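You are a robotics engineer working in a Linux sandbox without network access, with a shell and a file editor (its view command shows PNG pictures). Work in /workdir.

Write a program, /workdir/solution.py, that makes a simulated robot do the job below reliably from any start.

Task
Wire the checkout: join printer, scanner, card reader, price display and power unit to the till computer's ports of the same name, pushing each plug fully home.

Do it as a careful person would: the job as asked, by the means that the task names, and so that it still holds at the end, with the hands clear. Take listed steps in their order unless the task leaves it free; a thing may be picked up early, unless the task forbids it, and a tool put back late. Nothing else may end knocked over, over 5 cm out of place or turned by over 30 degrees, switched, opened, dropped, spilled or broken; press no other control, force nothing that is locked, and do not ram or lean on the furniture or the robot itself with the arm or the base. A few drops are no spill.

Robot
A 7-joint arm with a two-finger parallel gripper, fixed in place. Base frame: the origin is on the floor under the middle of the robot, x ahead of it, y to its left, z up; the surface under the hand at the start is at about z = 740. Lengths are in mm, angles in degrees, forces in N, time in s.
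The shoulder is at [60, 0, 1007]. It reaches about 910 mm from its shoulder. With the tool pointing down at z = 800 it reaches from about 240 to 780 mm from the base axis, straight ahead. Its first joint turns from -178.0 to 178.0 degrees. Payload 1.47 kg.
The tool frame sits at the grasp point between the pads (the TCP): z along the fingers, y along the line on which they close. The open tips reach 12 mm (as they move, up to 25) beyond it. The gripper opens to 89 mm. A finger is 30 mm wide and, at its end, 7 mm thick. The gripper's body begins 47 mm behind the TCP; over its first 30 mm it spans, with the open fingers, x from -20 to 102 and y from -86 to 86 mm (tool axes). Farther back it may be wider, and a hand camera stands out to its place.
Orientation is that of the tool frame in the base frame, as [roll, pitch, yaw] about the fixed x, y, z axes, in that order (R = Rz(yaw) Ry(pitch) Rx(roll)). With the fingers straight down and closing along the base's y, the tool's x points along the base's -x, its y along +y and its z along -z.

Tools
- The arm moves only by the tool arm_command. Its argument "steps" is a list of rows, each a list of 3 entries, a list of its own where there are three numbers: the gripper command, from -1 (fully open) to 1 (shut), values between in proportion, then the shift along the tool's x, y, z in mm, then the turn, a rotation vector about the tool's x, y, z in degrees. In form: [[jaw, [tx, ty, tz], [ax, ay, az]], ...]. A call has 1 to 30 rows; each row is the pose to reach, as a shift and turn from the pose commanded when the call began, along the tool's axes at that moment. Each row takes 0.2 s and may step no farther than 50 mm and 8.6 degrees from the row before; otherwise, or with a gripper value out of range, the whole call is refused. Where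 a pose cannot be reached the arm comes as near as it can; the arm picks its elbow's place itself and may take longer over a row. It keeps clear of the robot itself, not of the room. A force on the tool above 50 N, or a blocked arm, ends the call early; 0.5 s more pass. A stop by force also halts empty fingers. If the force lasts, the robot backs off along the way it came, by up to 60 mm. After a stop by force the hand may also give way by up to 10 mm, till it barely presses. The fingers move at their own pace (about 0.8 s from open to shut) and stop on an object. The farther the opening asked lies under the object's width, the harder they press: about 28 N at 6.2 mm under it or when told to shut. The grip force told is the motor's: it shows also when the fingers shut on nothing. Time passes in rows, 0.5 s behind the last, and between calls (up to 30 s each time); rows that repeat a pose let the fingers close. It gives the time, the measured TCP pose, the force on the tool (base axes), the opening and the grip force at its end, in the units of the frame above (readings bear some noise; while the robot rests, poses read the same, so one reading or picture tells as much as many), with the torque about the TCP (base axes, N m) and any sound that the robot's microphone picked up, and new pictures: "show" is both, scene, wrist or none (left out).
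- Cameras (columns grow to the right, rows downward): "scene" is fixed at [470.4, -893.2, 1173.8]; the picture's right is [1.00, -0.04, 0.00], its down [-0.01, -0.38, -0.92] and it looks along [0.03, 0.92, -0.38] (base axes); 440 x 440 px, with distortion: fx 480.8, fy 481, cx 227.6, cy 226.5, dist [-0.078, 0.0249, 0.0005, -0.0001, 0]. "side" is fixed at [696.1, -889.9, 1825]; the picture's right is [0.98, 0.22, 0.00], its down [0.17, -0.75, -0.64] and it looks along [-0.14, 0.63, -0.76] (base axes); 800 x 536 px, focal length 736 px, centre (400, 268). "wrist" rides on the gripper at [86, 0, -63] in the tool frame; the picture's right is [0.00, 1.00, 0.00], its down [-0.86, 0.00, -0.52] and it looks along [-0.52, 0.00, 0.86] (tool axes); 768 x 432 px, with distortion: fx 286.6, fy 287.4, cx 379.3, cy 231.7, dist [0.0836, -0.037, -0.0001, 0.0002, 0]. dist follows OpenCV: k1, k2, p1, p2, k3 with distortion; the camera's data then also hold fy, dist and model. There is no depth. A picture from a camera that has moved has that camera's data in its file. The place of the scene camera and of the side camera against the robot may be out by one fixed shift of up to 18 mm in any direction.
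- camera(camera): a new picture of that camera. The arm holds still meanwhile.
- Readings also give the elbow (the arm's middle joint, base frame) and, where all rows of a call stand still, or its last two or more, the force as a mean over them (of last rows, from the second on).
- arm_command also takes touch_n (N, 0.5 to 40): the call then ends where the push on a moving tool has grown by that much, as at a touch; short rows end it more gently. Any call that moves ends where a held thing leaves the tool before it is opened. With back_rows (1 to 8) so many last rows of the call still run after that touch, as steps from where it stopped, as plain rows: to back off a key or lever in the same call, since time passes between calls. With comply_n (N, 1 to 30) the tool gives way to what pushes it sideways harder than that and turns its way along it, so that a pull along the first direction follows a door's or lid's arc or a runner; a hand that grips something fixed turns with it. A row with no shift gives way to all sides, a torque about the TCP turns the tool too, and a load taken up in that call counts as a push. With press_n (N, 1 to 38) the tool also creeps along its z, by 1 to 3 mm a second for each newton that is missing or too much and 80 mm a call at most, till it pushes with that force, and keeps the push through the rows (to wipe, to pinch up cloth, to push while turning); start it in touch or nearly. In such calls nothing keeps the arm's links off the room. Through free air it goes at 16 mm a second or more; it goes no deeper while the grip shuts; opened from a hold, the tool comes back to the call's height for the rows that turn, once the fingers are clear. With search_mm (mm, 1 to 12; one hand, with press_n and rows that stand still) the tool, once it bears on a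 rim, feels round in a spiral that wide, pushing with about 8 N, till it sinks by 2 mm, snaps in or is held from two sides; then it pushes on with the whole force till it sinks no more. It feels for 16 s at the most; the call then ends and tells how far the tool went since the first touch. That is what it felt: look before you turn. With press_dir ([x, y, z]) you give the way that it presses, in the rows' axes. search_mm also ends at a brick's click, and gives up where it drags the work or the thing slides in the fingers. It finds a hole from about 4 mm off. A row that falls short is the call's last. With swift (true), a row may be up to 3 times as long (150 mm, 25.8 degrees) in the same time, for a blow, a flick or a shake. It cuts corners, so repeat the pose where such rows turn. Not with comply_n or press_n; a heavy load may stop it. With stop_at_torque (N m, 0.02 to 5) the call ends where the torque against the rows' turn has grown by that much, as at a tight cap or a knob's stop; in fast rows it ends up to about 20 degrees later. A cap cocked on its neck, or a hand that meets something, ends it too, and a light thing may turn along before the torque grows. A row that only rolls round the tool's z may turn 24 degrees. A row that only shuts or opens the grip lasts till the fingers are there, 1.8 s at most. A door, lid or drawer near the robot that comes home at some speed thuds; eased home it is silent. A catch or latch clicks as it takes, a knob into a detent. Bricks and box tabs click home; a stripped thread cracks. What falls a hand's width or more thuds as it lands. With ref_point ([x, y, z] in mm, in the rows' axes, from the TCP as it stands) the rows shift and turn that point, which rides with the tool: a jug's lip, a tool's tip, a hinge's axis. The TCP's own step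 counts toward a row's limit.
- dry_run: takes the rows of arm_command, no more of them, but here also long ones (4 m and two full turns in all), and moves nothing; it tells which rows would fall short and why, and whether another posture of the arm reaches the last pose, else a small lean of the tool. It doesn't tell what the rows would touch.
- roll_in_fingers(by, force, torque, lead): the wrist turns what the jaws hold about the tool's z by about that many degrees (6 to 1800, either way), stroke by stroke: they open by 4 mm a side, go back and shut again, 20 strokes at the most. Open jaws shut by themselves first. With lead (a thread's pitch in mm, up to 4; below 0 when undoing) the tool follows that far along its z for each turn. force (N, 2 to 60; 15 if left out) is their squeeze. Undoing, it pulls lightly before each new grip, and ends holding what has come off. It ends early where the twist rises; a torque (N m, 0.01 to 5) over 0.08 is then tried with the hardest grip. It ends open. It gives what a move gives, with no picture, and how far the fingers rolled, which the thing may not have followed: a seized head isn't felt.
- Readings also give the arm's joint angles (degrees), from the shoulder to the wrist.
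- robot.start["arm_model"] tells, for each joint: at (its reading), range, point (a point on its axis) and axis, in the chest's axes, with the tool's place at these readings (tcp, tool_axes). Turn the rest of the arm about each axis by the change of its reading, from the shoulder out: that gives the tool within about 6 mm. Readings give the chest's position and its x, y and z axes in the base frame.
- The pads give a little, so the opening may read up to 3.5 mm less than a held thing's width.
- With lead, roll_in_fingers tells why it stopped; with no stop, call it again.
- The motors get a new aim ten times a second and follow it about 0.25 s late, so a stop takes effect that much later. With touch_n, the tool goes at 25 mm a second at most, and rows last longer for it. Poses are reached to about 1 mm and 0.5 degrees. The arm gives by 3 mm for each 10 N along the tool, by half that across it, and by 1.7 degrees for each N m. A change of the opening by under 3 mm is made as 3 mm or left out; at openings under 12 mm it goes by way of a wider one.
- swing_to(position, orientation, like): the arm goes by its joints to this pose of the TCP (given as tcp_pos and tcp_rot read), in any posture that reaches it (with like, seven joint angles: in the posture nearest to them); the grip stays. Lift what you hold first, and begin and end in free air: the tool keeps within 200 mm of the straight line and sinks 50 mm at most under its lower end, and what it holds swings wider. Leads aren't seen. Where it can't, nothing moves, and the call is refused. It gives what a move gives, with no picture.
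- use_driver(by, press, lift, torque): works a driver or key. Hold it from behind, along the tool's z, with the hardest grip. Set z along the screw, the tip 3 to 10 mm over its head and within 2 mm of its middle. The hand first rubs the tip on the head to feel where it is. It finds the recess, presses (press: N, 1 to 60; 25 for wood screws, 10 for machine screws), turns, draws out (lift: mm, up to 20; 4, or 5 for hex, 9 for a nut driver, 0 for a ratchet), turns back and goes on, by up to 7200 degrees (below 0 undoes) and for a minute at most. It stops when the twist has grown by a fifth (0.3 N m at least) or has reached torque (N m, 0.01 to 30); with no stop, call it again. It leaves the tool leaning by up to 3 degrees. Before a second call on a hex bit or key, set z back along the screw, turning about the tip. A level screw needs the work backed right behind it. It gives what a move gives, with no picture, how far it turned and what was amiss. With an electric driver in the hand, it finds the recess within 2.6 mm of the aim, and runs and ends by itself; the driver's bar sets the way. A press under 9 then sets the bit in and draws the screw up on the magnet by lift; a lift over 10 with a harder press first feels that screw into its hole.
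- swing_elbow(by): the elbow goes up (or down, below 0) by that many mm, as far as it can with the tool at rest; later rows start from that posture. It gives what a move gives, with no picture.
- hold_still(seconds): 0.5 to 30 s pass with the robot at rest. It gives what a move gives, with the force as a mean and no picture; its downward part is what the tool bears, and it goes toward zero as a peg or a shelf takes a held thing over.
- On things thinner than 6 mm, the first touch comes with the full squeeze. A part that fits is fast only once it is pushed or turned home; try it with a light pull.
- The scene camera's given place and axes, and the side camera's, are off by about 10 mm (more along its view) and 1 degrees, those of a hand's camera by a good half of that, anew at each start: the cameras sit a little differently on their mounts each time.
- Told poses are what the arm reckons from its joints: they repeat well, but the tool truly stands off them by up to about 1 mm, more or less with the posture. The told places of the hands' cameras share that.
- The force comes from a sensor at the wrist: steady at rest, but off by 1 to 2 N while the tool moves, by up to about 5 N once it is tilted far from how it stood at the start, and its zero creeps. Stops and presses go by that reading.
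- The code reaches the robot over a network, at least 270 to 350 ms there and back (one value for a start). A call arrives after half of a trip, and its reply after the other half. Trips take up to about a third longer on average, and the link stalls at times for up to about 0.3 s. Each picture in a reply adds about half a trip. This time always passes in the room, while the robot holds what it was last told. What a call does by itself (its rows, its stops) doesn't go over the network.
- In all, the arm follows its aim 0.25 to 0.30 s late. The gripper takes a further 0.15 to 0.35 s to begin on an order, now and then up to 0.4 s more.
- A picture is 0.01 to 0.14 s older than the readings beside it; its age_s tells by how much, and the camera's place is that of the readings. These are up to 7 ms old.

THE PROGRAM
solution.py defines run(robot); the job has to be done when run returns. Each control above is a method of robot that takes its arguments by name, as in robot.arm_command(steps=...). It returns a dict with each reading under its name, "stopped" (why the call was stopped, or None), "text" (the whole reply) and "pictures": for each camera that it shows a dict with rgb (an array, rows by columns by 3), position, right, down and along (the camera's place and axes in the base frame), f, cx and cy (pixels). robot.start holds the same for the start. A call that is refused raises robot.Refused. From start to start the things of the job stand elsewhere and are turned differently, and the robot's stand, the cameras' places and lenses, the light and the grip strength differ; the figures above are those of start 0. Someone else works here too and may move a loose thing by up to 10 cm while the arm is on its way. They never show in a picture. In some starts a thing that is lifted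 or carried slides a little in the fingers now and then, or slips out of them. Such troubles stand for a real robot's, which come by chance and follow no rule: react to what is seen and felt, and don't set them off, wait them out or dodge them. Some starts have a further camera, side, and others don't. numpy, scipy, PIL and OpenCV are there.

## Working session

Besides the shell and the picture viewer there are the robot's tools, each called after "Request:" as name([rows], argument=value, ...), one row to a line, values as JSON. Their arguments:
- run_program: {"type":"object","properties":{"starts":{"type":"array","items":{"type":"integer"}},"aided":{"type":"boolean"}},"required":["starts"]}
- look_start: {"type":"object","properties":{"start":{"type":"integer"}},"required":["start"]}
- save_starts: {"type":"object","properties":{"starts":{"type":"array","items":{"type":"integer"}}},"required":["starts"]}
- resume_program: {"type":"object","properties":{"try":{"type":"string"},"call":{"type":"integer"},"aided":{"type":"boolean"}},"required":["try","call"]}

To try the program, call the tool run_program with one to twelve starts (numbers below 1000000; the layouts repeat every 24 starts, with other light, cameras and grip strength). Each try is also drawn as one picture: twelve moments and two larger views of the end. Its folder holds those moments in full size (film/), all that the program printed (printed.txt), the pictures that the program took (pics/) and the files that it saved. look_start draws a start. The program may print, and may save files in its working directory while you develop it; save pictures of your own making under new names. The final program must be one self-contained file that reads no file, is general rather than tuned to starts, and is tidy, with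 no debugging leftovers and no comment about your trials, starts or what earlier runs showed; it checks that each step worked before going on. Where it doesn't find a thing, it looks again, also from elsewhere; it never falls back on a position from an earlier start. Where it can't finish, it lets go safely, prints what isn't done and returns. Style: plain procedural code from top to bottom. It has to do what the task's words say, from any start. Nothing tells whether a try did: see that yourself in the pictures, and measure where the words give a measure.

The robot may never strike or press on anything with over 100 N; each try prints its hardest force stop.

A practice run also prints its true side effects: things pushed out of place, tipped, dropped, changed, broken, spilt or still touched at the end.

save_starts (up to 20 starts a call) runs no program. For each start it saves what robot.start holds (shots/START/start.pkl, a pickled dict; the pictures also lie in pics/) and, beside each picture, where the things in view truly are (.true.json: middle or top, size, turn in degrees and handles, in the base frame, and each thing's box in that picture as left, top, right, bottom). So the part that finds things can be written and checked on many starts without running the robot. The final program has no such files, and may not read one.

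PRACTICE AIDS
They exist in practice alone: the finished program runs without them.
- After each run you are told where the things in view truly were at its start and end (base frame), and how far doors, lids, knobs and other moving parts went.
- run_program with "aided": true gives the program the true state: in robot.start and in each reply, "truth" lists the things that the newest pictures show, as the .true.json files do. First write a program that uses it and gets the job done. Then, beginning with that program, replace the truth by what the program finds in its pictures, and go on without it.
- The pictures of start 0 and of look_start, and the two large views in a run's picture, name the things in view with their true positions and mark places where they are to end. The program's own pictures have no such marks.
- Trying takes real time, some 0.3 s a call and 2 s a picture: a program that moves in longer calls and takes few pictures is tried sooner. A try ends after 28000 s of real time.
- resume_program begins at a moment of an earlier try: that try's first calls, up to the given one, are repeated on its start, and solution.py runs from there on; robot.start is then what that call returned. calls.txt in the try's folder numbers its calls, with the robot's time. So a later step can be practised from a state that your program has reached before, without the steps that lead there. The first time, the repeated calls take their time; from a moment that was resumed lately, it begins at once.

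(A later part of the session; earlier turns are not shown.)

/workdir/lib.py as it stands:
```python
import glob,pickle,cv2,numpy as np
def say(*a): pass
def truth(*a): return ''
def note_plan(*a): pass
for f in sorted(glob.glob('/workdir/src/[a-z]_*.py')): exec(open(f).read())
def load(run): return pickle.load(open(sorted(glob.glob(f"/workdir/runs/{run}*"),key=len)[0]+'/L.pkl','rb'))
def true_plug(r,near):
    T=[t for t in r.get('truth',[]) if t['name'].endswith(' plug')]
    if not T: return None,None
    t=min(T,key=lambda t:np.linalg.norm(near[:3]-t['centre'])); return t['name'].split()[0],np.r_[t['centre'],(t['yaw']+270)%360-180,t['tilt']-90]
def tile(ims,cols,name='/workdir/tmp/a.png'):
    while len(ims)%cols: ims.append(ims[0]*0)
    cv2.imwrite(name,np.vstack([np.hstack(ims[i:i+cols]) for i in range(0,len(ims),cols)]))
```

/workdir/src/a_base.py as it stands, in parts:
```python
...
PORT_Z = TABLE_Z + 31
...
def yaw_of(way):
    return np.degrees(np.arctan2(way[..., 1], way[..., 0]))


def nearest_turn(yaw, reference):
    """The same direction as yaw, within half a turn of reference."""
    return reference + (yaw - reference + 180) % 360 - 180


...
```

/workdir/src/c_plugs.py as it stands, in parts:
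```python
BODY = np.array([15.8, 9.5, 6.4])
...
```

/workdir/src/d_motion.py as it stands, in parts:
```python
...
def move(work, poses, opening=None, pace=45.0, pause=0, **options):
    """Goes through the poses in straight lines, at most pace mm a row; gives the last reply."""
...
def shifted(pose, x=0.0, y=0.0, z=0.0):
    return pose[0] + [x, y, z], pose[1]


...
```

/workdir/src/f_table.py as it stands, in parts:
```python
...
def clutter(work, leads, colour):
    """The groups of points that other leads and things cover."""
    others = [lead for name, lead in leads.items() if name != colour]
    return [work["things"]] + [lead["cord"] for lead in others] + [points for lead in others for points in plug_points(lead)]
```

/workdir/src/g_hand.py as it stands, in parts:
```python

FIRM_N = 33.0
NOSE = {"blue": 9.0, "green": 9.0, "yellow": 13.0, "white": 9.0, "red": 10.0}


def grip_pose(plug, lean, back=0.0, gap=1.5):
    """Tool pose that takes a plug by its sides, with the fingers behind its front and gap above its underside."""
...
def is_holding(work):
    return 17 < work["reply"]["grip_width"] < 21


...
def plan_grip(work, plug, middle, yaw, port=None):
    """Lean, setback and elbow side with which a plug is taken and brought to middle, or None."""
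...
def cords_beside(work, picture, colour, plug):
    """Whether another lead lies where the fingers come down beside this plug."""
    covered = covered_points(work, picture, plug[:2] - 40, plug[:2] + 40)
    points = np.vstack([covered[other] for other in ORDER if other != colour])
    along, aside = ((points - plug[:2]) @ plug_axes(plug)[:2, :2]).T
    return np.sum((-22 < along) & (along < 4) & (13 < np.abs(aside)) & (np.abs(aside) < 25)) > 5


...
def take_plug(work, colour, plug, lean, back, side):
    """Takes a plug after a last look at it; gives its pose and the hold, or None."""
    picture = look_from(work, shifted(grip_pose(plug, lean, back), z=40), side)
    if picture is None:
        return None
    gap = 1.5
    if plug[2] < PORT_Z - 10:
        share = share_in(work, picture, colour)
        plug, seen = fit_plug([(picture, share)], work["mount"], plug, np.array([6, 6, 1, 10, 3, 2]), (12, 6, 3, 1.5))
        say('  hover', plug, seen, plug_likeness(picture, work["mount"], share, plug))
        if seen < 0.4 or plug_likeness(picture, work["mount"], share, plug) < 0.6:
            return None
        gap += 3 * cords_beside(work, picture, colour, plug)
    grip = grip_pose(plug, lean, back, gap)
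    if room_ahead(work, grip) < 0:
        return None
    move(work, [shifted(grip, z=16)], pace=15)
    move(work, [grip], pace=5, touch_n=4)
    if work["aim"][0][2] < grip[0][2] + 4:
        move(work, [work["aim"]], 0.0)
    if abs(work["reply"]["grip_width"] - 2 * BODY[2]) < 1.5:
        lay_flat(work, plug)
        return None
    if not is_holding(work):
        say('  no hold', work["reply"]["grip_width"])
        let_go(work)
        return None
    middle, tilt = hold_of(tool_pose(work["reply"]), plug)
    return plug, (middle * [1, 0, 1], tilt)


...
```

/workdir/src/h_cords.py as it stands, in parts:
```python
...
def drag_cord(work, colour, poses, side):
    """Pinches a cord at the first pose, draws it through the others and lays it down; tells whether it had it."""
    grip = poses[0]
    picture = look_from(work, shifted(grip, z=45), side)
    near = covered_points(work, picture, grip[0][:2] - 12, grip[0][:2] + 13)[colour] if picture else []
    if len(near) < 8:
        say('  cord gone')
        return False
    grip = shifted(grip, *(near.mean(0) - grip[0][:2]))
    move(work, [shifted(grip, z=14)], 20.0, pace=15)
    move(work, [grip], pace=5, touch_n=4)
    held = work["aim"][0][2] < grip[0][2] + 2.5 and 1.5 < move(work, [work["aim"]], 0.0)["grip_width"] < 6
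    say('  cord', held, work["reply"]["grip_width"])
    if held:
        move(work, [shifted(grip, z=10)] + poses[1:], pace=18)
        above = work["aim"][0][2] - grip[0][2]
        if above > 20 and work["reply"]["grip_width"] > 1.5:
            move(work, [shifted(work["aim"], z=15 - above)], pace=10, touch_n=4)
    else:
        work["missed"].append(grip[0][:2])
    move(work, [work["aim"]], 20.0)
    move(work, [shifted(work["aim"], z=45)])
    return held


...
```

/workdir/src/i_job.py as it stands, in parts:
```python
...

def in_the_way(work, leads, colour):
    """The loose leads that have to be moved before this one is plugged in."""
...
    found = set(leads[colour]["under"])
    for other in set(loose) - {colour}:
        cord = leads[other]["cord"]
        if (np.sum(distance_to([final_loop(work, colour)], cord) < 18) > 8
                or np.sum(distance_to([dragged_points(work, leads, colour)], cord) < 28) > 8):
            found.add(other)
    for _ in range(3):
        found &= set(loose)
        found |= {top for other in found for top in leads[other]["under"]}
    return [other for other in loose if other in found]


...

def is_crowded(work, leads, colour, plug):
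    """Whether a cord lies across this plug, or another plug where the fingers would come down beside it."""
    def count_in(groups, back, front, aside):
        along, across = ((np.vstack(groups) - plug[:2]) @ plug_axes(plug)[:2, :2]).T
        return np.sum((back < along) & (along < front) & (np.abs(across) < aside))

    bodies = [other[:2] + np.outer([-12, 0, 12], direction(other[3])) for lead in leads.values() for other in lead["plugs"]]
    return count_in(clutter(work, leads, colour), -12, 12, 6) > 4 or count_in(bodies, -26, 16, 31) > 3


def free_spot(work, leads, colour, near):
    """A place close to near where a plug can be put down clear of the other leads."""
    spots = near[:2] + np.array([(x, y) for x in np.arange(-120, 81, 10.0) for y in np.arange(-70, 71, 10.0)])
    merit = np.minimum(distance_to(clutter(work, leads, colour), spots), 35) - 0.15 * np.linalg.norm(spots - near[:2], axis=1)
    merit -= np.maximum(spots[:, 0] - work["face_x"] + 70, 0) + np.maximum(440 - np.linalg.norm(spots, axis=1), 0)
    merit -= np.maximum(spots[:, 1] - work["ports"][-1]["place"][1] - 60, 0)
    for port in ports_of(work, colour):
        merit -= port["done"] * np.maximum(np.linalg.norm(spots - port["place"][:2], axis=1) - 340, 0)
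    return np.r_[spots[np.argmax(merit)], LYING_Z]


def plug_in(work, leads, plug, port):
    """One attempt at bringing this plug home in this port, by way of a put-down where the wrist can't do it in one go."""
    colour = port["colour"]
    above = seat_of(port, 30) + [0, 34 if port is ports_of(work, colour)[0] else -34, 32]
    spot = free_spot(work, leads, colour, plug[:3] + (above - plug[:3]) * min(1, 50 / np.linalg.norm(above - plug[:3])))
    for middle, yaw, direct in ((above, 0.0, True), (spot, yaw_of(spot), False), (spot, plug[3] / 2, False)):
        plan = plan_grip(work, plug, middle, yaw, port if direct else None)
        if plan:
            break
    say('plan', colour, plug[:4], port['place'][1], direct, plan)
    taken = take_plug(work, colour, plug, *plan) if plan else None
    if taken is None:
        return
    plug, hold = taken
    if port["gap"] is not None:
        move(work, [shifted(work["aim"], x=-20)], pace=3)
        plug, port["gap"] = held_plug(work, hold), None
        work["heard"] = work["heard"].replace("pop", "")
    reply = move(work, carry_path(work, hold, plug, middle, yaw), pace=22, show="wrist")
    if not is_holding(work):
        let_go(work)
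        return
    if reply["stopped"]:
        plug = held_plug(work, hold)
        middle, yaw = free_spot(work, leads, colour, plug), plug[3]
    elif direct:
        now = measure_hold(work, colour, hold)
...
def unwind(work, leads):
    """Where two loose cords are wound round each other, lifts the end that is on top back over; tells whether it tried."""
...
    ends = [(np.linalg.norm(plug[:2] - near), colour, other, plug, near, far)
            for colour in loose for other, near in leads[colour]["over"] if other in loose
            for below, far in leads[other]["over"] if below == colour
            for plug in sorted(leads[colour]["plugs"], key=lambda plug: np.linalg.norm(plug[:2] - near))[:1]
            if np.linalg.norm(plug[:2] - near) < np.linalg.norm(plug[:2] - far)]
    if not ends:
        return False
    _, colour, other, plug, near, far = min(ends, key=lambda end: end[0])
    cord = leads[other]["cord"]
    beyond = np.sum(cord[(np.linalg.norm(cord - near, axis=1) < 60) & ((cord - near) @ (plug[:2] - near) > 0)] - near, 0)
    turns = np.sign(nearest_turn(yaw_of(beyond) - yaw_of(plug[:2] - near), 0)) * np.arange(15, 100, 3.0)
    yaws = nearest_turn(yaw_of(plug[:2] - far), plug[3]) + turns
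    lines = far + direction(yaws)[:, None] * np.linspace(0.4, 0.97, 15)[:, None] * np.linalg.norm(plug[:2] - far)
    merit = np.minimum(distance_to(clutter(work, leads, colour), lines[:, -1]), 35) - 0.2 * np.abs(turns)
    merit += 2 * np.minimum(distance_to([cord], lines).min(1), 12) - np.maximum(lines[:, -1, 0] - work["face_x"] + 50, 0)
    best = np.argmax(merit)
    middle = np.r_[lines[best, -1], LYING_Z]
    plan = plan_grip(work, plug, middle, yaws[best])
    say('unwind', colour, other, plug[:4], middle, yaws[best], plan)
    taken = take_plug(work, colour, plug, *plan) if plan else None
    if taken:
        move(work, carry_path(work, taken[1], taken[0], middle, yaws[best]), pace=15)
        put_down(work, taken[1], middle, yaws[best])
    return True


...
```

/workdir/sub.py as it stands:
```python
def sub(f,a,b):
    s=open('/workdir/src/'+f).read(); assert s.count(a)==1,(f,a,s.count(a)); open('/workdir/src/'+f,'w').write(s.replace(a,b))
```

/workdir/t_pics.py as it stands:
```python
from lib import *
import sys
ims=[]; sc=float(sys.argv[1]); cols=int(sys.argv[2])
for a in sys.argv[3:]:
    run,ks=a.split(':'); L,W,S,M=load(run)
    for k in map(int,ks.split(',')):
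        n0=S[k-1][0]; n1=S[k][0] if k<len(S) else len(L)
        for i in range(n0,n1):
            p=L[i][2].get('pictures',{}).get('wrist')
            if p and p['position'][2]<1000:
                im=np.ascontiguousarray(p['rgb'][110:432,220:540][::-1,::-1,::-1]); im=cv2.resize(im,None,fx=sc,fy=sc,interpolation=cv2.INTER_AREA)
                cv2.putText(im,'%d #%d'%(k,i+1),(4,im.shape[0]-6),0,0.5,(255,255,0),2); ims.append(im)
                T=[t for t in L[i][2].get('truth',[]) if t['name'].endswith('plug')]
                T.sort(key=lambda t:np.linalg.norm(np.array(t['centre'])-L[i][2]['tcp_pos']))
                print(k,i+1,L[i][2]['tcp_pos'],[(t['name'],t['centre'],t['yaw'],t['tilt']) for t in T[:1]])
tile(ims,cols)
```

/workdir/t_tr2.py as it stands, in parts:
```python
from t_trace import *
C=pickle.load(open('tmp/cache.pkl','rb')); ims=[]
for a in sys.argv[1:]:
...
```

View /workdir/tmp/a.png

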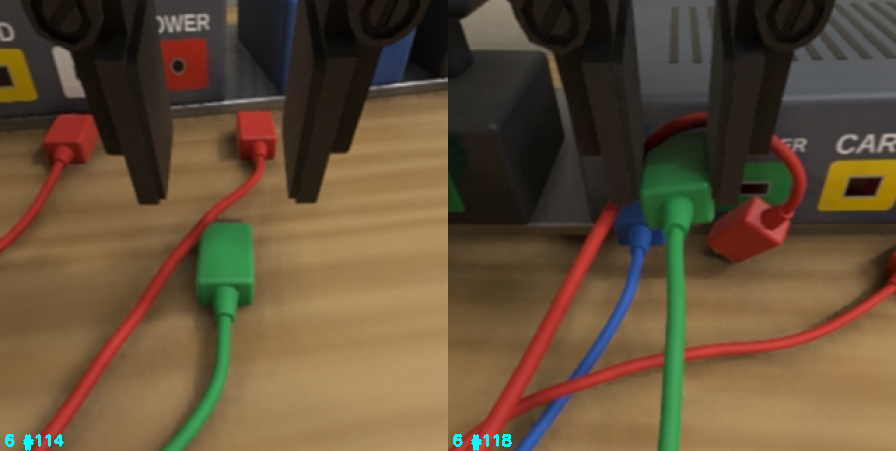

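```bash
cd /workdir && grep -B2 'cord False' runs/022_start54/log.txt | grep -e '#' | cut -c1-60 | tr '\n' ' '; python3 t_pics.py 0.9 5 022_start54:7,18,21,33,34,36,40,41,42 >/dev/null; cp tmp/a.png tmp/b.png; python3 maps.py 0.5 4 022_start54:16,34,36,38,40,41,42,43
```

```text
  #157 [610.0, 102.2, 769.3] F [-0.5, 0.0, 1.9] w 20.00 stop   #170 [595.8, 76.2, 770.3] F [0.7, -0.6, 1.1] w 20.00 stopp   #339 [605.1, 66.8, 769.9] F [-0.5, -0.6, 1.4] w 20.00 stop   #363 [600.7, 71.1, 770.6] F [0.1, -0.7, 1.2] w 20.00 stopp   #387 [601.1, 70.3, 770.0] F [-0.1, -0.6, 0.9] w 20.00 stop   #411 [603.6, 66.4, 769.4] F [-0.4, -0.6, 1.0] w 20.00 stop   #435 [602.4, 67.0, 770.2] F [-0.1, -0.9, 0.9] w 20.00 stop   #475 [607.0, 21.1, 769.3] F [-0.8, -0.2, 0.9] w 19.70 stop   #488 [625.7, -1.3, 770.0] F [-0.4, -0.8, 1.7] w 19.20 stop Traceback (most recent call last):
  File "/workdir/t_pics.py", line 14, in <module>
    T.sort(key=lambda t:np.linalg.norm(np.array(t['centre'])-L[i][2]['tcp_pos']))
    ~~~~~~^^^^^^^^^^^^^^^^^^^^^^^^^^^^^^^^^^^^^^^^^^^^^^^^^^^^^^^^^^^^^^^^^^^^^^^
  File "/workdir/t_pics.py", line 14, in <lambda>
    T.sort(key=lambda t:np.linalg.norm(np.array(t['centre'])-L[i][2]['tcp_pos']))
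                                                             ~~~~~~~^^^^^^^^^^^
KeyError: 'tcp_pos'
```

View /workdir/tmp/b.png

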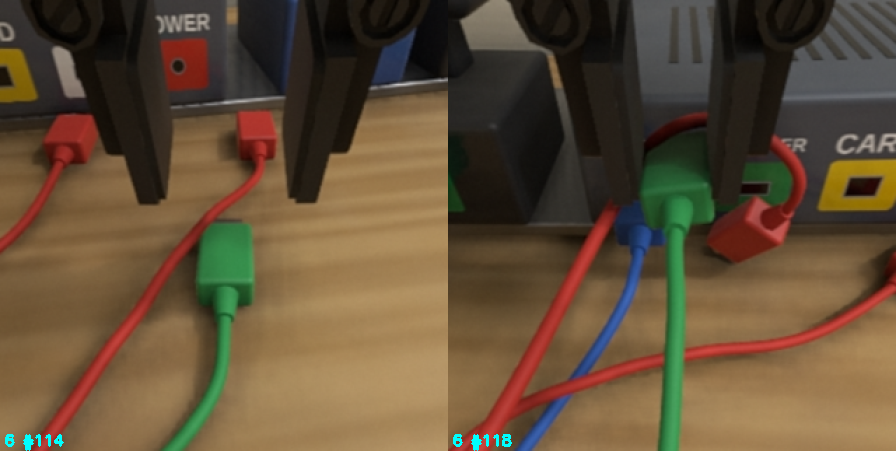

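View /workdir/tmp/a.png

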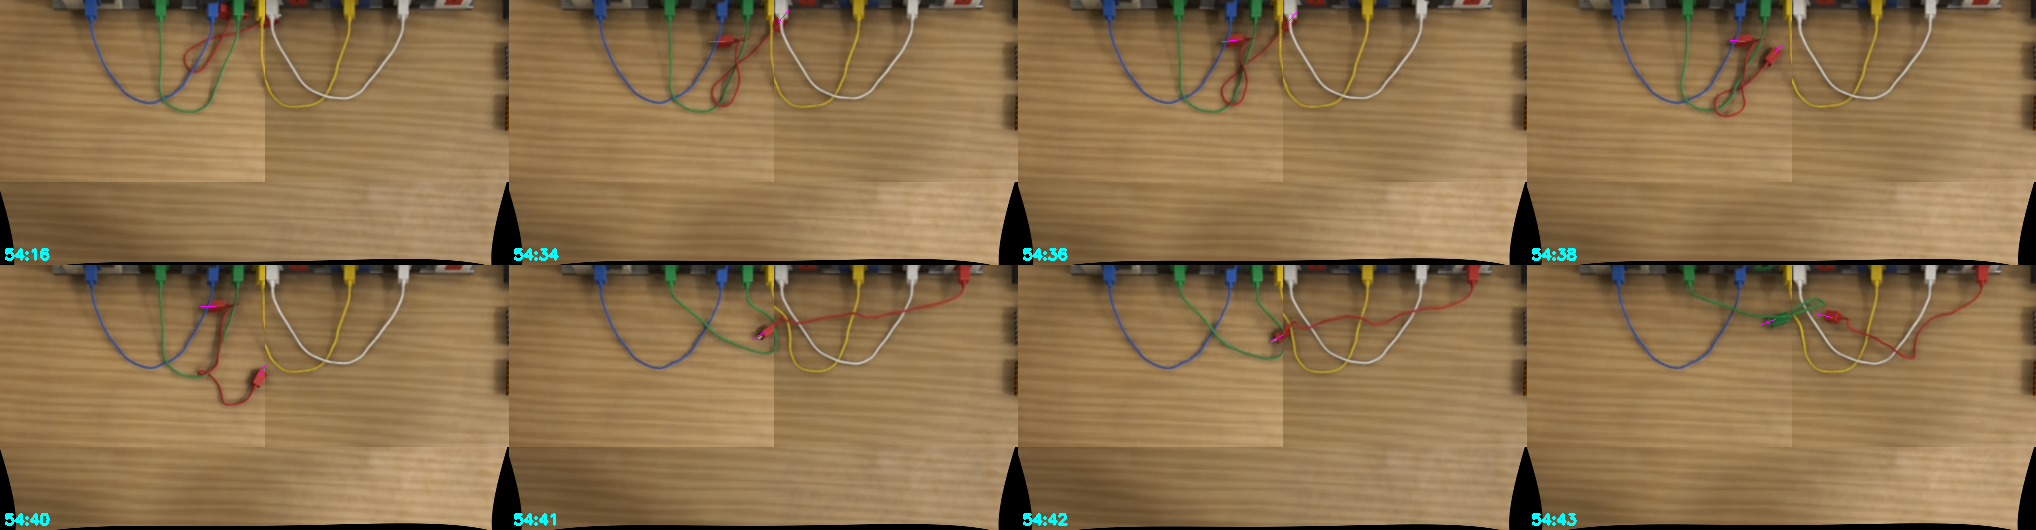

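```bash
cd /workdir && sed -i "s/if p and p\['position'\]\[2\]<1000:/if p and p['position'][2]<1000:\n                L[i][2].setdefault('tcp_pos',L[i-1][2].get('tcp_pos'))/" t_pics.py; python3 - <<'EOF'
from sub import sub
sub('i_job.py','''"""Whether a cord lies across this plug, or another plug where the fingers would come down beside it."""''','''"""Whether a cord lies across or against this plug, or another plug where the fingers would come down."""''')
sub('i_job.py','''count_in(clutter(work, leads, colour), -12, 12, 6) > 4''','''count_in(clutter(work, leads, colour), -8, 25, 16) > 4''')
sub('i_job.py','''    for _ in range(3):
        found &= set(loose)
''','''    if not found and work["drags"][colour] < 2 and any(is_crowded(work, leads, colour, plug) for plug in leads[colour]["plugs"]):
        found.add(colour)
    for _ in range(3):
        found &= set(loose)
''')
s=open('src/i_job.py').read()
a=s.index('def is_crowded('); b=s.index('def free_spot('); f=s[a:b]
s=s[:a]+s[b:]; a=s.index('def in_the_way('); s=s[:a]+f+s[a:]
open('src/i_job.py','w').write(s)
sub('g_hand.py','''    gap = 1.5
    if plug[2] < PORT_Z - 10:''','''    hemmed = False
    if plug[2] < PORT_Z - 10:''')
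sub('g_hand.py','''        gap += 3 * cords_beside(work, picture, colour, plug)
    grip = grip_pose(plug, lean, back, gap)
''','''        hemmed = cords_beside(work, picture, colour, plug)
    grip = grip_pose(plug, lean, back, 4.5 if hemmed else 1.5)
''')
sub('g_hand.py','''    if not is_holding(work):
        say('  no hold\'''','''    if not is_holding(work) or hemmed and work["reply"]["grip_width"] > 2 * BODY[1] + 0.55:
        say('  no hold\'''')
sub('g_hand.py','''(13 < np.abs(aside)) & (np.abs(aside) < 25)) > 5''','''(11 < np.abs(aside)) & (np.abs(aside) < 25)) > 5''')
sub('g_hand.py','FIRM_N = 33.0\n','FIRM_N = 33.0\nSNAG_N = 14.0\n')
sub('i_job.py','''yaw), pace=22, show="wrist")''','''yaw), pace=22, touch_n=SNAG_N, show="wrist")''')
sub('i_job.py','''yaws[best]), pace=15)''','''yaws[best]), pace=15, touch_n=SNAG_N)''')
sub('h_cords.py','''poses[1:], pace=18)''','''poses[1:], pace=18, touch_n=SNAG_N)''')
sub('h_cords.py','''    held = work["aim"][0][2] < grip[0][2] + 2.5 and 1.5 < move(work, [work["aim"]], 0.0)["grip_width"] < 6
''','''    short = work["aim"][0][2] - grip[0][2]
    held = short < 7 and 1.5 < move(work, [shifted(work["aim"], z=-min(short, 1.5))], 0.0)["grip_width"] < 6
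''')
sub('i_job.py','''    for middle, yaw, direct in ((above, 0.0, True), (spot, yaw_of(spot), False), (spot, plug[3] / 2, False)):
        plan = plan_grip(work, plug, middle, yaw, port if direct else None)
''','''    curled = np.r_[plug[:3], nearest_turn(plug[3], 0), plug[4:]]
    for plug, middle, yaw, direct in ((plug, above, 0.0, True), (plug, spot, yaw_of(spot), False),
                                      (plug, spot, plug[3] / 2, False), (curled, spot, curled[3] / 2, False)):
        plan = plan_grip(work, plug, middle, yaw, port if direct else None)
''')
from lib import *
C=pickle.load(open('tmp/cache.pkl','rb'))
out=[]
for a in ['018_start13:10:453:-262', '018_start15:5:571:-13', '018_start15:7:578:-98', '018_start15:8:531:-29', '018_start6:5:524:-51', '018_start6:7:577:-124', '018_start6:8:524:-81', '019_start1:7:404:-59', '019_start1:16:586:-9', '019_start1:21:572:-45', '020_start14:15:535:-83', '020_start17:5:583:-140', '020_start37:10:516:-129', '020_start37:13:508:-158', '020_start37:21:551:-228', '020_start37:23:518:-136', '020_start37:32:443:-153']:
    run,k,x,y=a.split(':'); n,w,l=C[run][int(k)-1]
    _,c,p=min((np.hypot(p[0]-float(x),p[1]-float(y)),c,p) for c in l for p in l[c]['plugs'])
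    if is_crowded(w,l,c,p): out.append(a)
print(out)
EOF
sed -n '/== step 10 /,/== step 14 /p' runs/022_start52/log.txt | grep -v '  push' | cut -c1-170; python3 maps.py 0.5 4 022_start52:10,11,12,13 022_start55:8,9,11,12;  ./build.sh
```

```text
['018_start15:5:571:-13', '018_start15:7:578:-98', '018_start15:8:531:-29', '018_start6:5:524:-51', '018_start6:7:577:-124', '018_start6:8:524:-81', '019_start1:7:404:-59', '019_start1:21:572:-45', '020_start14:15:535:-83', '020_start17:5:583:-140', '020_start37:10:516:-129', '020_start37:32:443:-153']
== step 10 call 202 w:(522,-325,-31)(517,-351,-4) r:(391,-428,20)(429,-494,29) g/b
tug white [517.3 -351] [440.8 -344.4 765.1] [-85 0]
  cord True 3.50
== step 11 call 217 w:(431,-359,-7)(522,-325,-31) r:(391,-428,20)(429,-493,31) g/b
plan white [430.7 -358.7 746.5 -6.6] -375.08 True (15, 0, 1)
  hover [432.1 -358.8 746.9 -5.4 0.2 -0.3] 0.85 1.4
  fits [75.4 61 63.4 61 53.7 43.9 58.5]
  hold [-2 0 24.6] 14.68 [-3.8 -0.7 25.9] 13.01 [669.1 -342.1 801.8 1.9] [666 -341 803 0 0]
  in [3.9 0.6 0.4] [-5.2, 1.6, 0.1]
  #232 [690.0, -374.8, 794.3] F [-10.2, -0.4, 0.1] w 18.80 heard: snap
  gap white -1.24 1.00 1.1388729 -2.00 0.96601033
== step 12 call 243 w:(525,-324,-37) r:(391,-428,19)(429,-493,30) g/b
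plan white [524.8 -323.6 746.5 -37.2] -131.05 True (15, 0, 1)
  hover [524.8 -324.8 746.7 -38.5 -0.2 -0.4] 0.83 1.4
  fits [77.9 65.9 58.5 63.4 61 56.1 61]
  hold [-2.7 -0 24.5] 14.97 [-3.8 -0.7 25.8] 8.07 [669.5 -165.5 801.8 7.1] [667 -165 802 0 4]
  #250 [628.2, -141.1, 771.5] F [0.2, -0.2, 0.5] w 18.80 stopped in row 4: the force on the tool changed by as much as was asked; the commanded pose now lies on the row's
== step 13 call 259 w:(638,-141,3) r:(429,-493,31)(391,-428,19) g/b w/y
plan white [637.7 -140.8 746.5 2.5] -131.05 True (15, 0, 1)
  hover [638 -142.5 746.6 1.6 0.2 -0.1] 0.90 1.4
  fits [80.3 68.3 68.3 68.3 68.3 51.2 65.9]
  hold [-3 -0 24.1] 14.60 [-4.7 -0.5 25.5] 12.24 [668.9 -165.4 802 2.3] [666 -165 803 0 0]
  in [3.7 0.5 0.3] [-6.1, 0.4, 0.2]
  #272 [689.0, -131.1, 794.2] F [-8.6, 0.4, 0.4] w 18.80 heard: snap
  gap white 0.33 1.00 1.2062095 -2.00 0.994639
== step 14 call 283 r:(391,-428,19)(429,-493,32) g/b w/y
```

View /workdir/tmp/a.png

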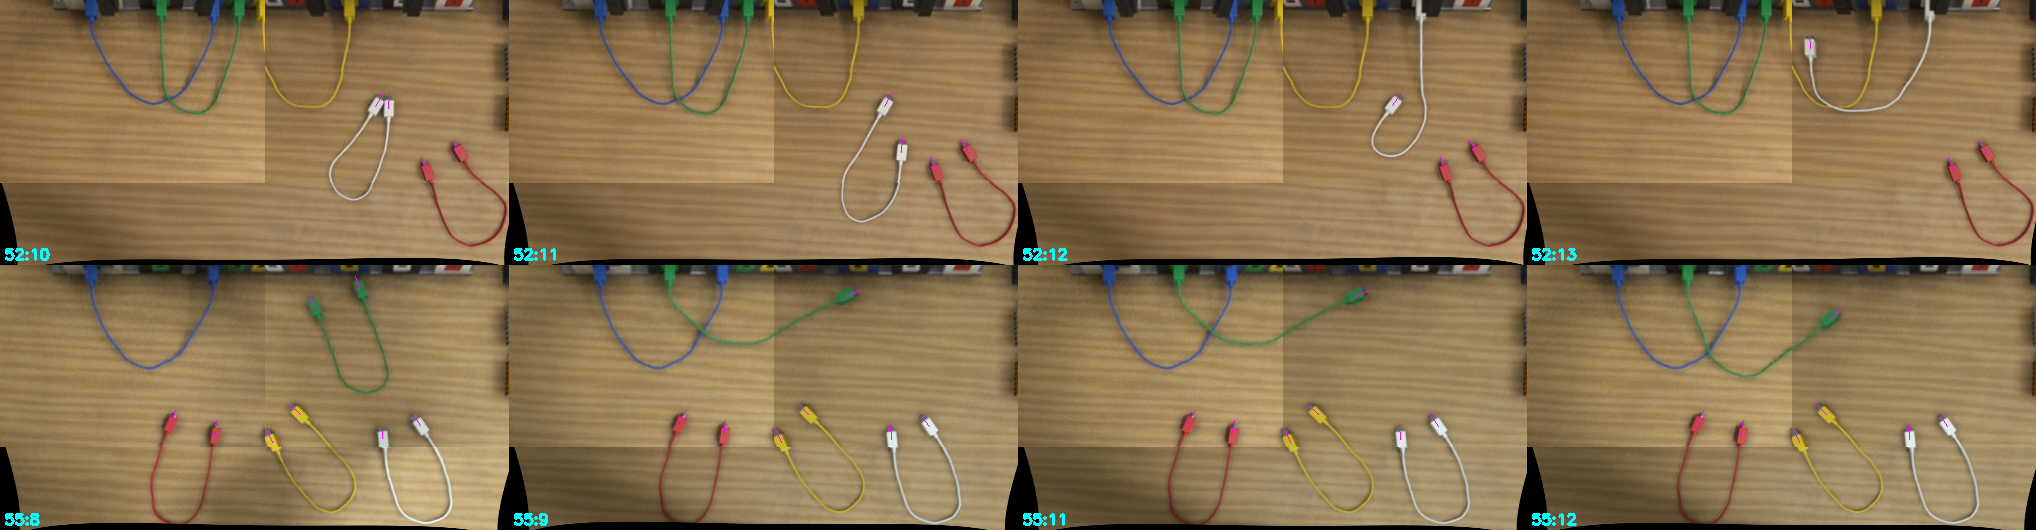

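```bash
cd /workdir && wc -l src/*.py && cat build.sh final.sh && cat src/i_job.py
```

```text
   76 src/a_base.py
   66 src/b_ports.py
  148 src/c_plugs.py
  197 src/d_motion.py
  101 src/e_survey.py
  179 src/f_table.py
  196 src/g_hand.py
  155 src/h_cords.py
  274 src/i_job.py
 1392 total
#!/bin/bash
cd /workdir
rm -f resume.json
[ -n "$1" ] && echo "{\"run\":\"$1\",\"call\":$2}" > resume.json
( cat src/a_base.py; echo; echo "import sys; sys.path.insert(0,'/workdir')"; echo "from devlog import *"; cat src/[b-z]_*.py ) > solution.py
python3 -m py_compile solution.py
#!/bin/bash
cd /workdir; rm -f resume.json
cat src/[a-z]_*.py | grep -v -E '^\s*(say|note_plan|note_step)\(|#dev$' > solution.py
python3 -m py_compile solution.py && grep -n -E 'say|truth|RESUME|SEAT|Spy|note_(plan|step|ports)' solution.py


HOME_GAP = 3.2
CORD_MM = 395.0
MOST_STEPS = 50


def final_loop(work, colour):
    """Points along the loop in which this lead will lie between its ports."""
    right, left = (port["place"][1] for port in ports_of(work, colour))
    depth = np.sqrt(max(228 ** 2 - (left - right) ** 2 / 4, 100 ** 2))
    angles = np.radians(np.arange(0, 181, 3))
    return np.c_[work["face_x"] - depth * np.sin(angles), (right + left) / 2 + (left - right) / 2 * np.cos(angles)]


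def next_end(work, leads, colour):
    """The plug to take next, with its yaw counted the way that leaves no curl, its port, and the other loose plug."""
    ports, plugs = open_ports(work, colour), [plug.copy() for plug in leads[colour]["plugs"]]
    if len(plugs) != len(ports):
        return None, None, None
    if len(ports) == 1:
        plugs[0][3] = nearest_turn(plugs[0][3], -80 if ports[0] is ports_of(work, colour)[0] else 80)
        return plugs[0], ports[0], None
    yaw = yaw_of((plugs[0][:2] + plugs[1][:2]) / 2 - leads[colour]["cord"].mean(0))
    plugs.sort(key=lambda plug: plug[:2] @ direction(yaw + 90))
    costs = []
    for first, side in ((0, -1), (1, 1)):
        plugs[first][3] = nearest_turn(plugs[first][3], yaw + 40 * side)
        apart = seat_of(ports[first]) - plugs[1 - first][:3]
        costs.append(np.linalg.norm(apart) + 20 * max(0, 55 - side * apart[1]))
    first = int(np.argmin(costs))
    return plugs[first], ports[first], plugs[1 - first]


def dragged_points(work, leads, colour):
    """Points over which this lead's second plug slides while the first is brought to its port."""
    _, port, second = next_end(work, leads, colour)
    if second is None:
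        return np.zeros((0, 2))
    way = seat_of(port)[:2] - second[:2]
    return second[:2] + np.outer(np.arange(0, np.linalg.norm(way) - CORD_MM + 30, 10), direction(yaw_of(way)))


def is_crowded(work, leads, colour, plug):
    """Whether a cord lies across or against this plug, or another plug where the fingers would come down."""
    def count_in(groups, back, front, aside):
        along, across = ((np.vstack(groups) - plug[:2]) @ plug_axes(plug)[:2, :2]).T
        return np.sum((back < along) & (along < front) & (np.abs(across) < aside))

    bodies = [other[:2] + np.outer([-12, 0, 12], direction(other[3])) for lead in leads.values() for other in lead["plugs"]]
    return count_in(clutter(work, leads, colour), -8, 25, 16) > 4 or count_in(bodies, -26, 16, 31) > 3


def in_the_way(work, leads, colour):
    """The loose leads that have to be moved before this one is plugged in."""
    loose = [other for other in ORDER if len(open_ports(work, other)) == 2 and len(leads[other]["cord"]) > 40 and work["drags"][other] < MOST_DRAGS]
    found = set(leads[colour]["under"])
    for other in set(loose) - {colour}:
        cord = leads[other]["cord"]
        if (np.sum(distance_to([final_loop(work, colour)], cord) < 18) > 8
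                or np.sum(distance_to([dragged_points(work, leads, colour)], cord) < 28) > 8):
            found.add(other)
    if not found and work["drags"][colour] < 2 and any(is_crowded(work, leads, colour, plug) for plug in leads[colour]["plugs"]):
        found.add(colour)
    for _ in range(3):
        found &= set(loose)
        found |= {top for other in found for top in leads[other]["under"]}
    return [other for other in loose if other in found]


def next_lead(work, leads):
    """The next lead in the job's order, passing over one that is stuck, and the lead to be moved first, if any."""
    colour = min((name for name in ORDER if open_ports(work, name)), key=lambda name: work["misses"][name] // 8)
    blockers = in_the_way(work, leads, colour)
    return colour, min(blockers, default=None, key=lambda other: (
        len(set(leads[other]["under"]) & set(blockers)), work["drags"][other], leads[other]["cord"][:, 0].min()))


def free_spot(work, leads, colour, near):
    """A place close to near where a plug can be put down clear of the other leads."""
    spots = near[:2] + np.array([(x, y) for x in np.arange(-120, 81, 10.0) for y in np.arange(-70, 71, 10.0)])
    merit = np.minimum(distance_to(clutter(work, leads, colour), spots), 35) - 0.15 * np.linalg.norm(spots - near[:2], axis=1)
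    merit -= np.maximum(spots[:, 0] - work["face_x"] + 70, 0) + np.maximum(440 - np.linalg.norm(spots, axis=1), 0)
    merit -= np.maximum(spots[:, 1] - work["ports"][-1]["place"][1] - 60, 0)
    for port in ports_of(work, colour):
        merit -= port["done"] * np.maximum(np.linalg.norm(spots - port["place"][:2], axis=1) - 340, 0)
    return np.r_[spots[np.argmax(merit)], LYING_Z]


def plug_in(work, leads, plug, port):
    """One attempt at bringing this plug home in this port, by way of a put-down where the wrist can't do it in one go."""
    colour = port["colour"]
    above = seat_of(port, 30) + [0, 34 if port is ports_of(work, colour)[0] else -34, 32]
    spot = free_spot(work, leads, colour, plug[:3] + (above - plug[:3]) * min(1, 50 / np.linalg.norm(above - plug[:3])))
    curled = np.r_[plug[:3], nearest_turn(plug[3], 0), plug[4:]]
    for plug, middle, yaw, direct in ((plug, above, 0.0, True), (plug, spot, yaw_of(spot), False),
                                      (plug, spot, plug[3] / 2, False), (curled, spot, curled[3] / 2, False)):
        plan = plan_grip(work, plug, middle, yaw, port if direct else None)
        if plan:
            break
    say('plan', colour, plug[:4], port['place'][1], direct, plan)
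    taken = take_plug(work, colour, plug, *plan) if plan else None
    if taken is None:
        return
    plug, hold = taken
    if port["gap"] is not None:
        move(work, [shifted(work["aim"], x=-20)], pace=3)
        plug, port["gap"] = held_plug(work, hold), None
        work["heard"] = work["heard"].replace("pop", "")
    reply = move(work, carry_path(work, hold, plug, middle, yaw), pace=22, touch_n=SNAG_N, show="wrist")
    if not is_holding(work):
        let_go(work)
        return
    if reply["stopped"]:
        plug = held_plug(work, hold)
        middle, yaw = free_spot(work, leads, colour, plug), plug[3]
    elif direct:
        now = measure_hold(work, colour, hold)
        say('  hold', hold[0], hold[1], now[0], now[1], held_plug(work, now)[[0, 1, 2, 4]], truth(work, colour, held_plug(work, now)))
        if 5 < now[1] < 46 and room_ahead(work, tool_for(now, seat_of(port))) > -1:
            port["done"] = push_home(work, port, now)
            if port["done"] or not is_holding(work):
                let_go(work)
                gap = gap_at(work, hand_picture(work), port)
                work["doubt"] |= gap is None or gap > HOME_GAP or not port["done"]
                port["gap"] = None if port["done"] else gap
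                return
            move(work, [shifted(work["aim"], x=-30), shifted(work["aim"], x=-35, z=32)], pace=6)
        middle = free_spot(work, leads, colour, seat_of(port, 60))
    put_down(work, hold, middle, yaw)


def note_snag(work, leads):
    """Bars a lead from being dragged again if its last drag took another lead along."""
    dragged, before = work.pop("dragged", (None, {}))
    for colour in set(before) - {dragged}:
        if len(leads[colour]["cord"]) and np.median(distance_to([before[colour]["cord"]], leads[colour]["cord"])) > 25:
            say('  snag', dragged, colour)
            work["drags"][dragged] = MOST_DRAGS


def unwind(work, leads):
    """Where two loose cords are wound round each other, lifts the end that is on top back over; tells whether it tried."""
    loose = [colour for colour in ORDER if len(open_ports(work, colour)) == 2]
    ends = [(np.linalg.norm(plug[:2] - near), colour, other, plug, near, far)
            for colour in loose for other, near in leads[colour]["over"] if other in loose
            for below, far in leads[other]["over"] if below == colour
            for plug in sorted(leads[colour]["plugs"], key=lambda plug: np.linalg.norm(plug[:2] - near))[:1]
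            if np.linalg.norm(plug[:2] - near) < np.linalg.norm(plug[:2] - far)]
    if not ends:
        return False
    _, colour, other, plug, near, far = min(ends, key=lambda end: end[0])
    cord = leads[other]["cord"]
    beyond = np.sum(cord[(np.linalg.norm(cord - near, axis=1) < 60) & ((cord - near) @ (plug[:2] - near) > 0)] - near, 0)
    turns = np.sign(nearest_turn(yaw_of(beyond) - yaw_of(plug[:2] - near), 0)) * np.arange(15, 100, 3.0)
    yaws = nearest_turn(yaw_of(plug[:2] - far), plug[3]) + turns
    lines = far + direction(yaws)[:, None] * np.linspace(0.4, 0.97, 15)[:, None] * np.linalg.norm(plug[:2] - far)
    merit = np.minimum(distance_to(clutter(work, leads, colour), lines[:, -1]), 35) - 0.2 * np.abs(turns)
    merit += 2 * np.minimum(distance_to([cord], lines).min(1), 12) - np.maximum(lines[:, -1, 0] - work["face_x"] + 50, 0)
    best = np.argmax(merit)
    middle = np.r_[lines[best, -1], LYING_Z]
    plan = plan_grip(work, plug, middle, yaws[best])
    say('unwind', colour, other, plug[:4], middle, yaws[best], plan)
    taken = take_plug(work, colour, plug, *plan) if plan else None
    if taken:
        move(work, carry_path(work, taken[1], taken[0], middle, yaws[best]), pace=15, touch_n=SNAG_N)
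        put_down(work, taken[1], middle, yaws[best])
    return True


def check_ports(work):
    """Looks closely at every port that holds a plug, and reopens those whose plug is not home."""
    work["heard"], work["doubt"] = "", False
    ports = [port for port in work["ports"][::work["side"]] if port["done"] or port["gap"] is not None]
    while ports:
        group = [port for port in ports if abs(port["place"][1] - ports[0]["place"][1]) < 105]
        ports = ports[len(group):]
        for port in group:
            port["gap"] = None
        middle = np.mean([seat_of(port) for port in group], 0)
        for yaw, lean, distance in ((0, 12, 165), (20, 12, 150), (-20, 12, 150), (0.6 * yaw_of(middle), 27, 170)):
            picture = look_from(work, view_pose(work, middle, yaw, lean, distance))
            for port in group[:] if picture else []:
                gap = gap_at(work, picture, port)
                port["gap"] = port["gap"] if gap is None else gap
                if port["done"] and gap is not None and gap < HOME_GAP:
                    port["gap"] = None
                    group = [other for other in group if other is not port]
            if not group:
                break
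        for port in group:
            say('  reopened', port['colour'], port['place'][1], port['gap'])
            port["done"] = False


def next_step(work):
    """Looks at the table and does the one thing that is due: clears the way, or works on one end of a lead."""
    views = table_pictures(work, (0, 90, -90)[work["stalls"] % 3])
    if not views:
        work["stalls"] += 1
        return
    leads = read_table(work, views)
    note_step(work, leads, views)
    for port in work["ports"]:
        if port["gap"] is not None:
            plug_in(work, leads, np.r_[seat_of(port, port["gap"]), 0, 0, 0], port)
            work["doubt"] |= port["gap"] is not None
            return
    note_snag(work, leads)
    if work["unwinds"] < 3 and unwind(work, leads):
        work["unwinds"] += 1
        return
    colour, blocker = next_lead(work, leads)
    if blocker:
        work["drags"][blocker] += 1
        work["dragged"] = blocker, leads
        move_lead(work, leads, blocker, colour)
        return
    plug, port, _ = next_end(work, leads, colour)
    work["stalls"] = work["stalls"] + 1 if port is None else 0
    crowded = port is not None and work["tugs"] < 2 and is_crowded(work, leads, colour, plug)
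    work["misses"][colour] += not crowded
    work["tugs"] = work["tugs"] + 1 if crowded else 0
    if crowded or work["misses"][colour] % 3 == 0:
        tug_end(work, leads, colour, plug)
    elif port:
        plug_in(work, leads, plug, port)
        work["misses"][colour] *= not port["done"]


def wire_up(work):
    """Works step by step till a last look shows every plug home, or the steps are used up."""
    work.update(drags=dict.fromkeys(ORDER, 0), misses=dict.fromkeys(ORDER, 0), stalls=0, tugs=0, unwinds=0, tip=48,
                missed=[], doubt=False)
    for _ in range(MOST_STEPS):
        next_step(work)
        if "pop" in work["heard"] or work["doubt"] or all(port["done"] for port in work["ports"]):
            check_ports(work)
        if all(port["done"] for port in work["ports"]):
            return


def withdraw(work):
    """Sets down what the hand may still hold and takes it well clear of the table."""
    if work["opening"] == 0:
        work["aim"] = tool_pose(work["reply"])
        move(work, [shifted(work["aim"], z=TABLE_Z + FINGER_TIP - work["aim"][0][2])], pace=5, touch_n=4)
        let_go(work)
    if not travel(work, (np.array([450, 0, 1000.0]), hand_axes(10 * work["side"], 0))):
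        move(work, [raised(work["aim"], SAFE_Z + 50)])


def report(work):
    if not work["ports"]:
        print("Not done: the ports were not found, so nothing is plugged in.")
        return
    missing = [DEVICE[colour] for colour in ORDER if open_ports(work, colour)]
    print("Not done: not joined to the till: " + ", ".join(missing) if missing else "All ten plugs are home.")


def run(robot):
    robot = Spy(robot)  #dev
    work = begin(robot)
    work = restore(robot) if RESUME else work  #dev
    try:
        if RESUME: wire_up(work); return  #dev
        if find_ports(work):
            note_ports(work)  #dev
            wire_up(work)
    except robot.Refused as refusal:
        print("A call was refused:", refusal)
    finally: save(work)  #dev
    withdraw(work)
    report(work)
```

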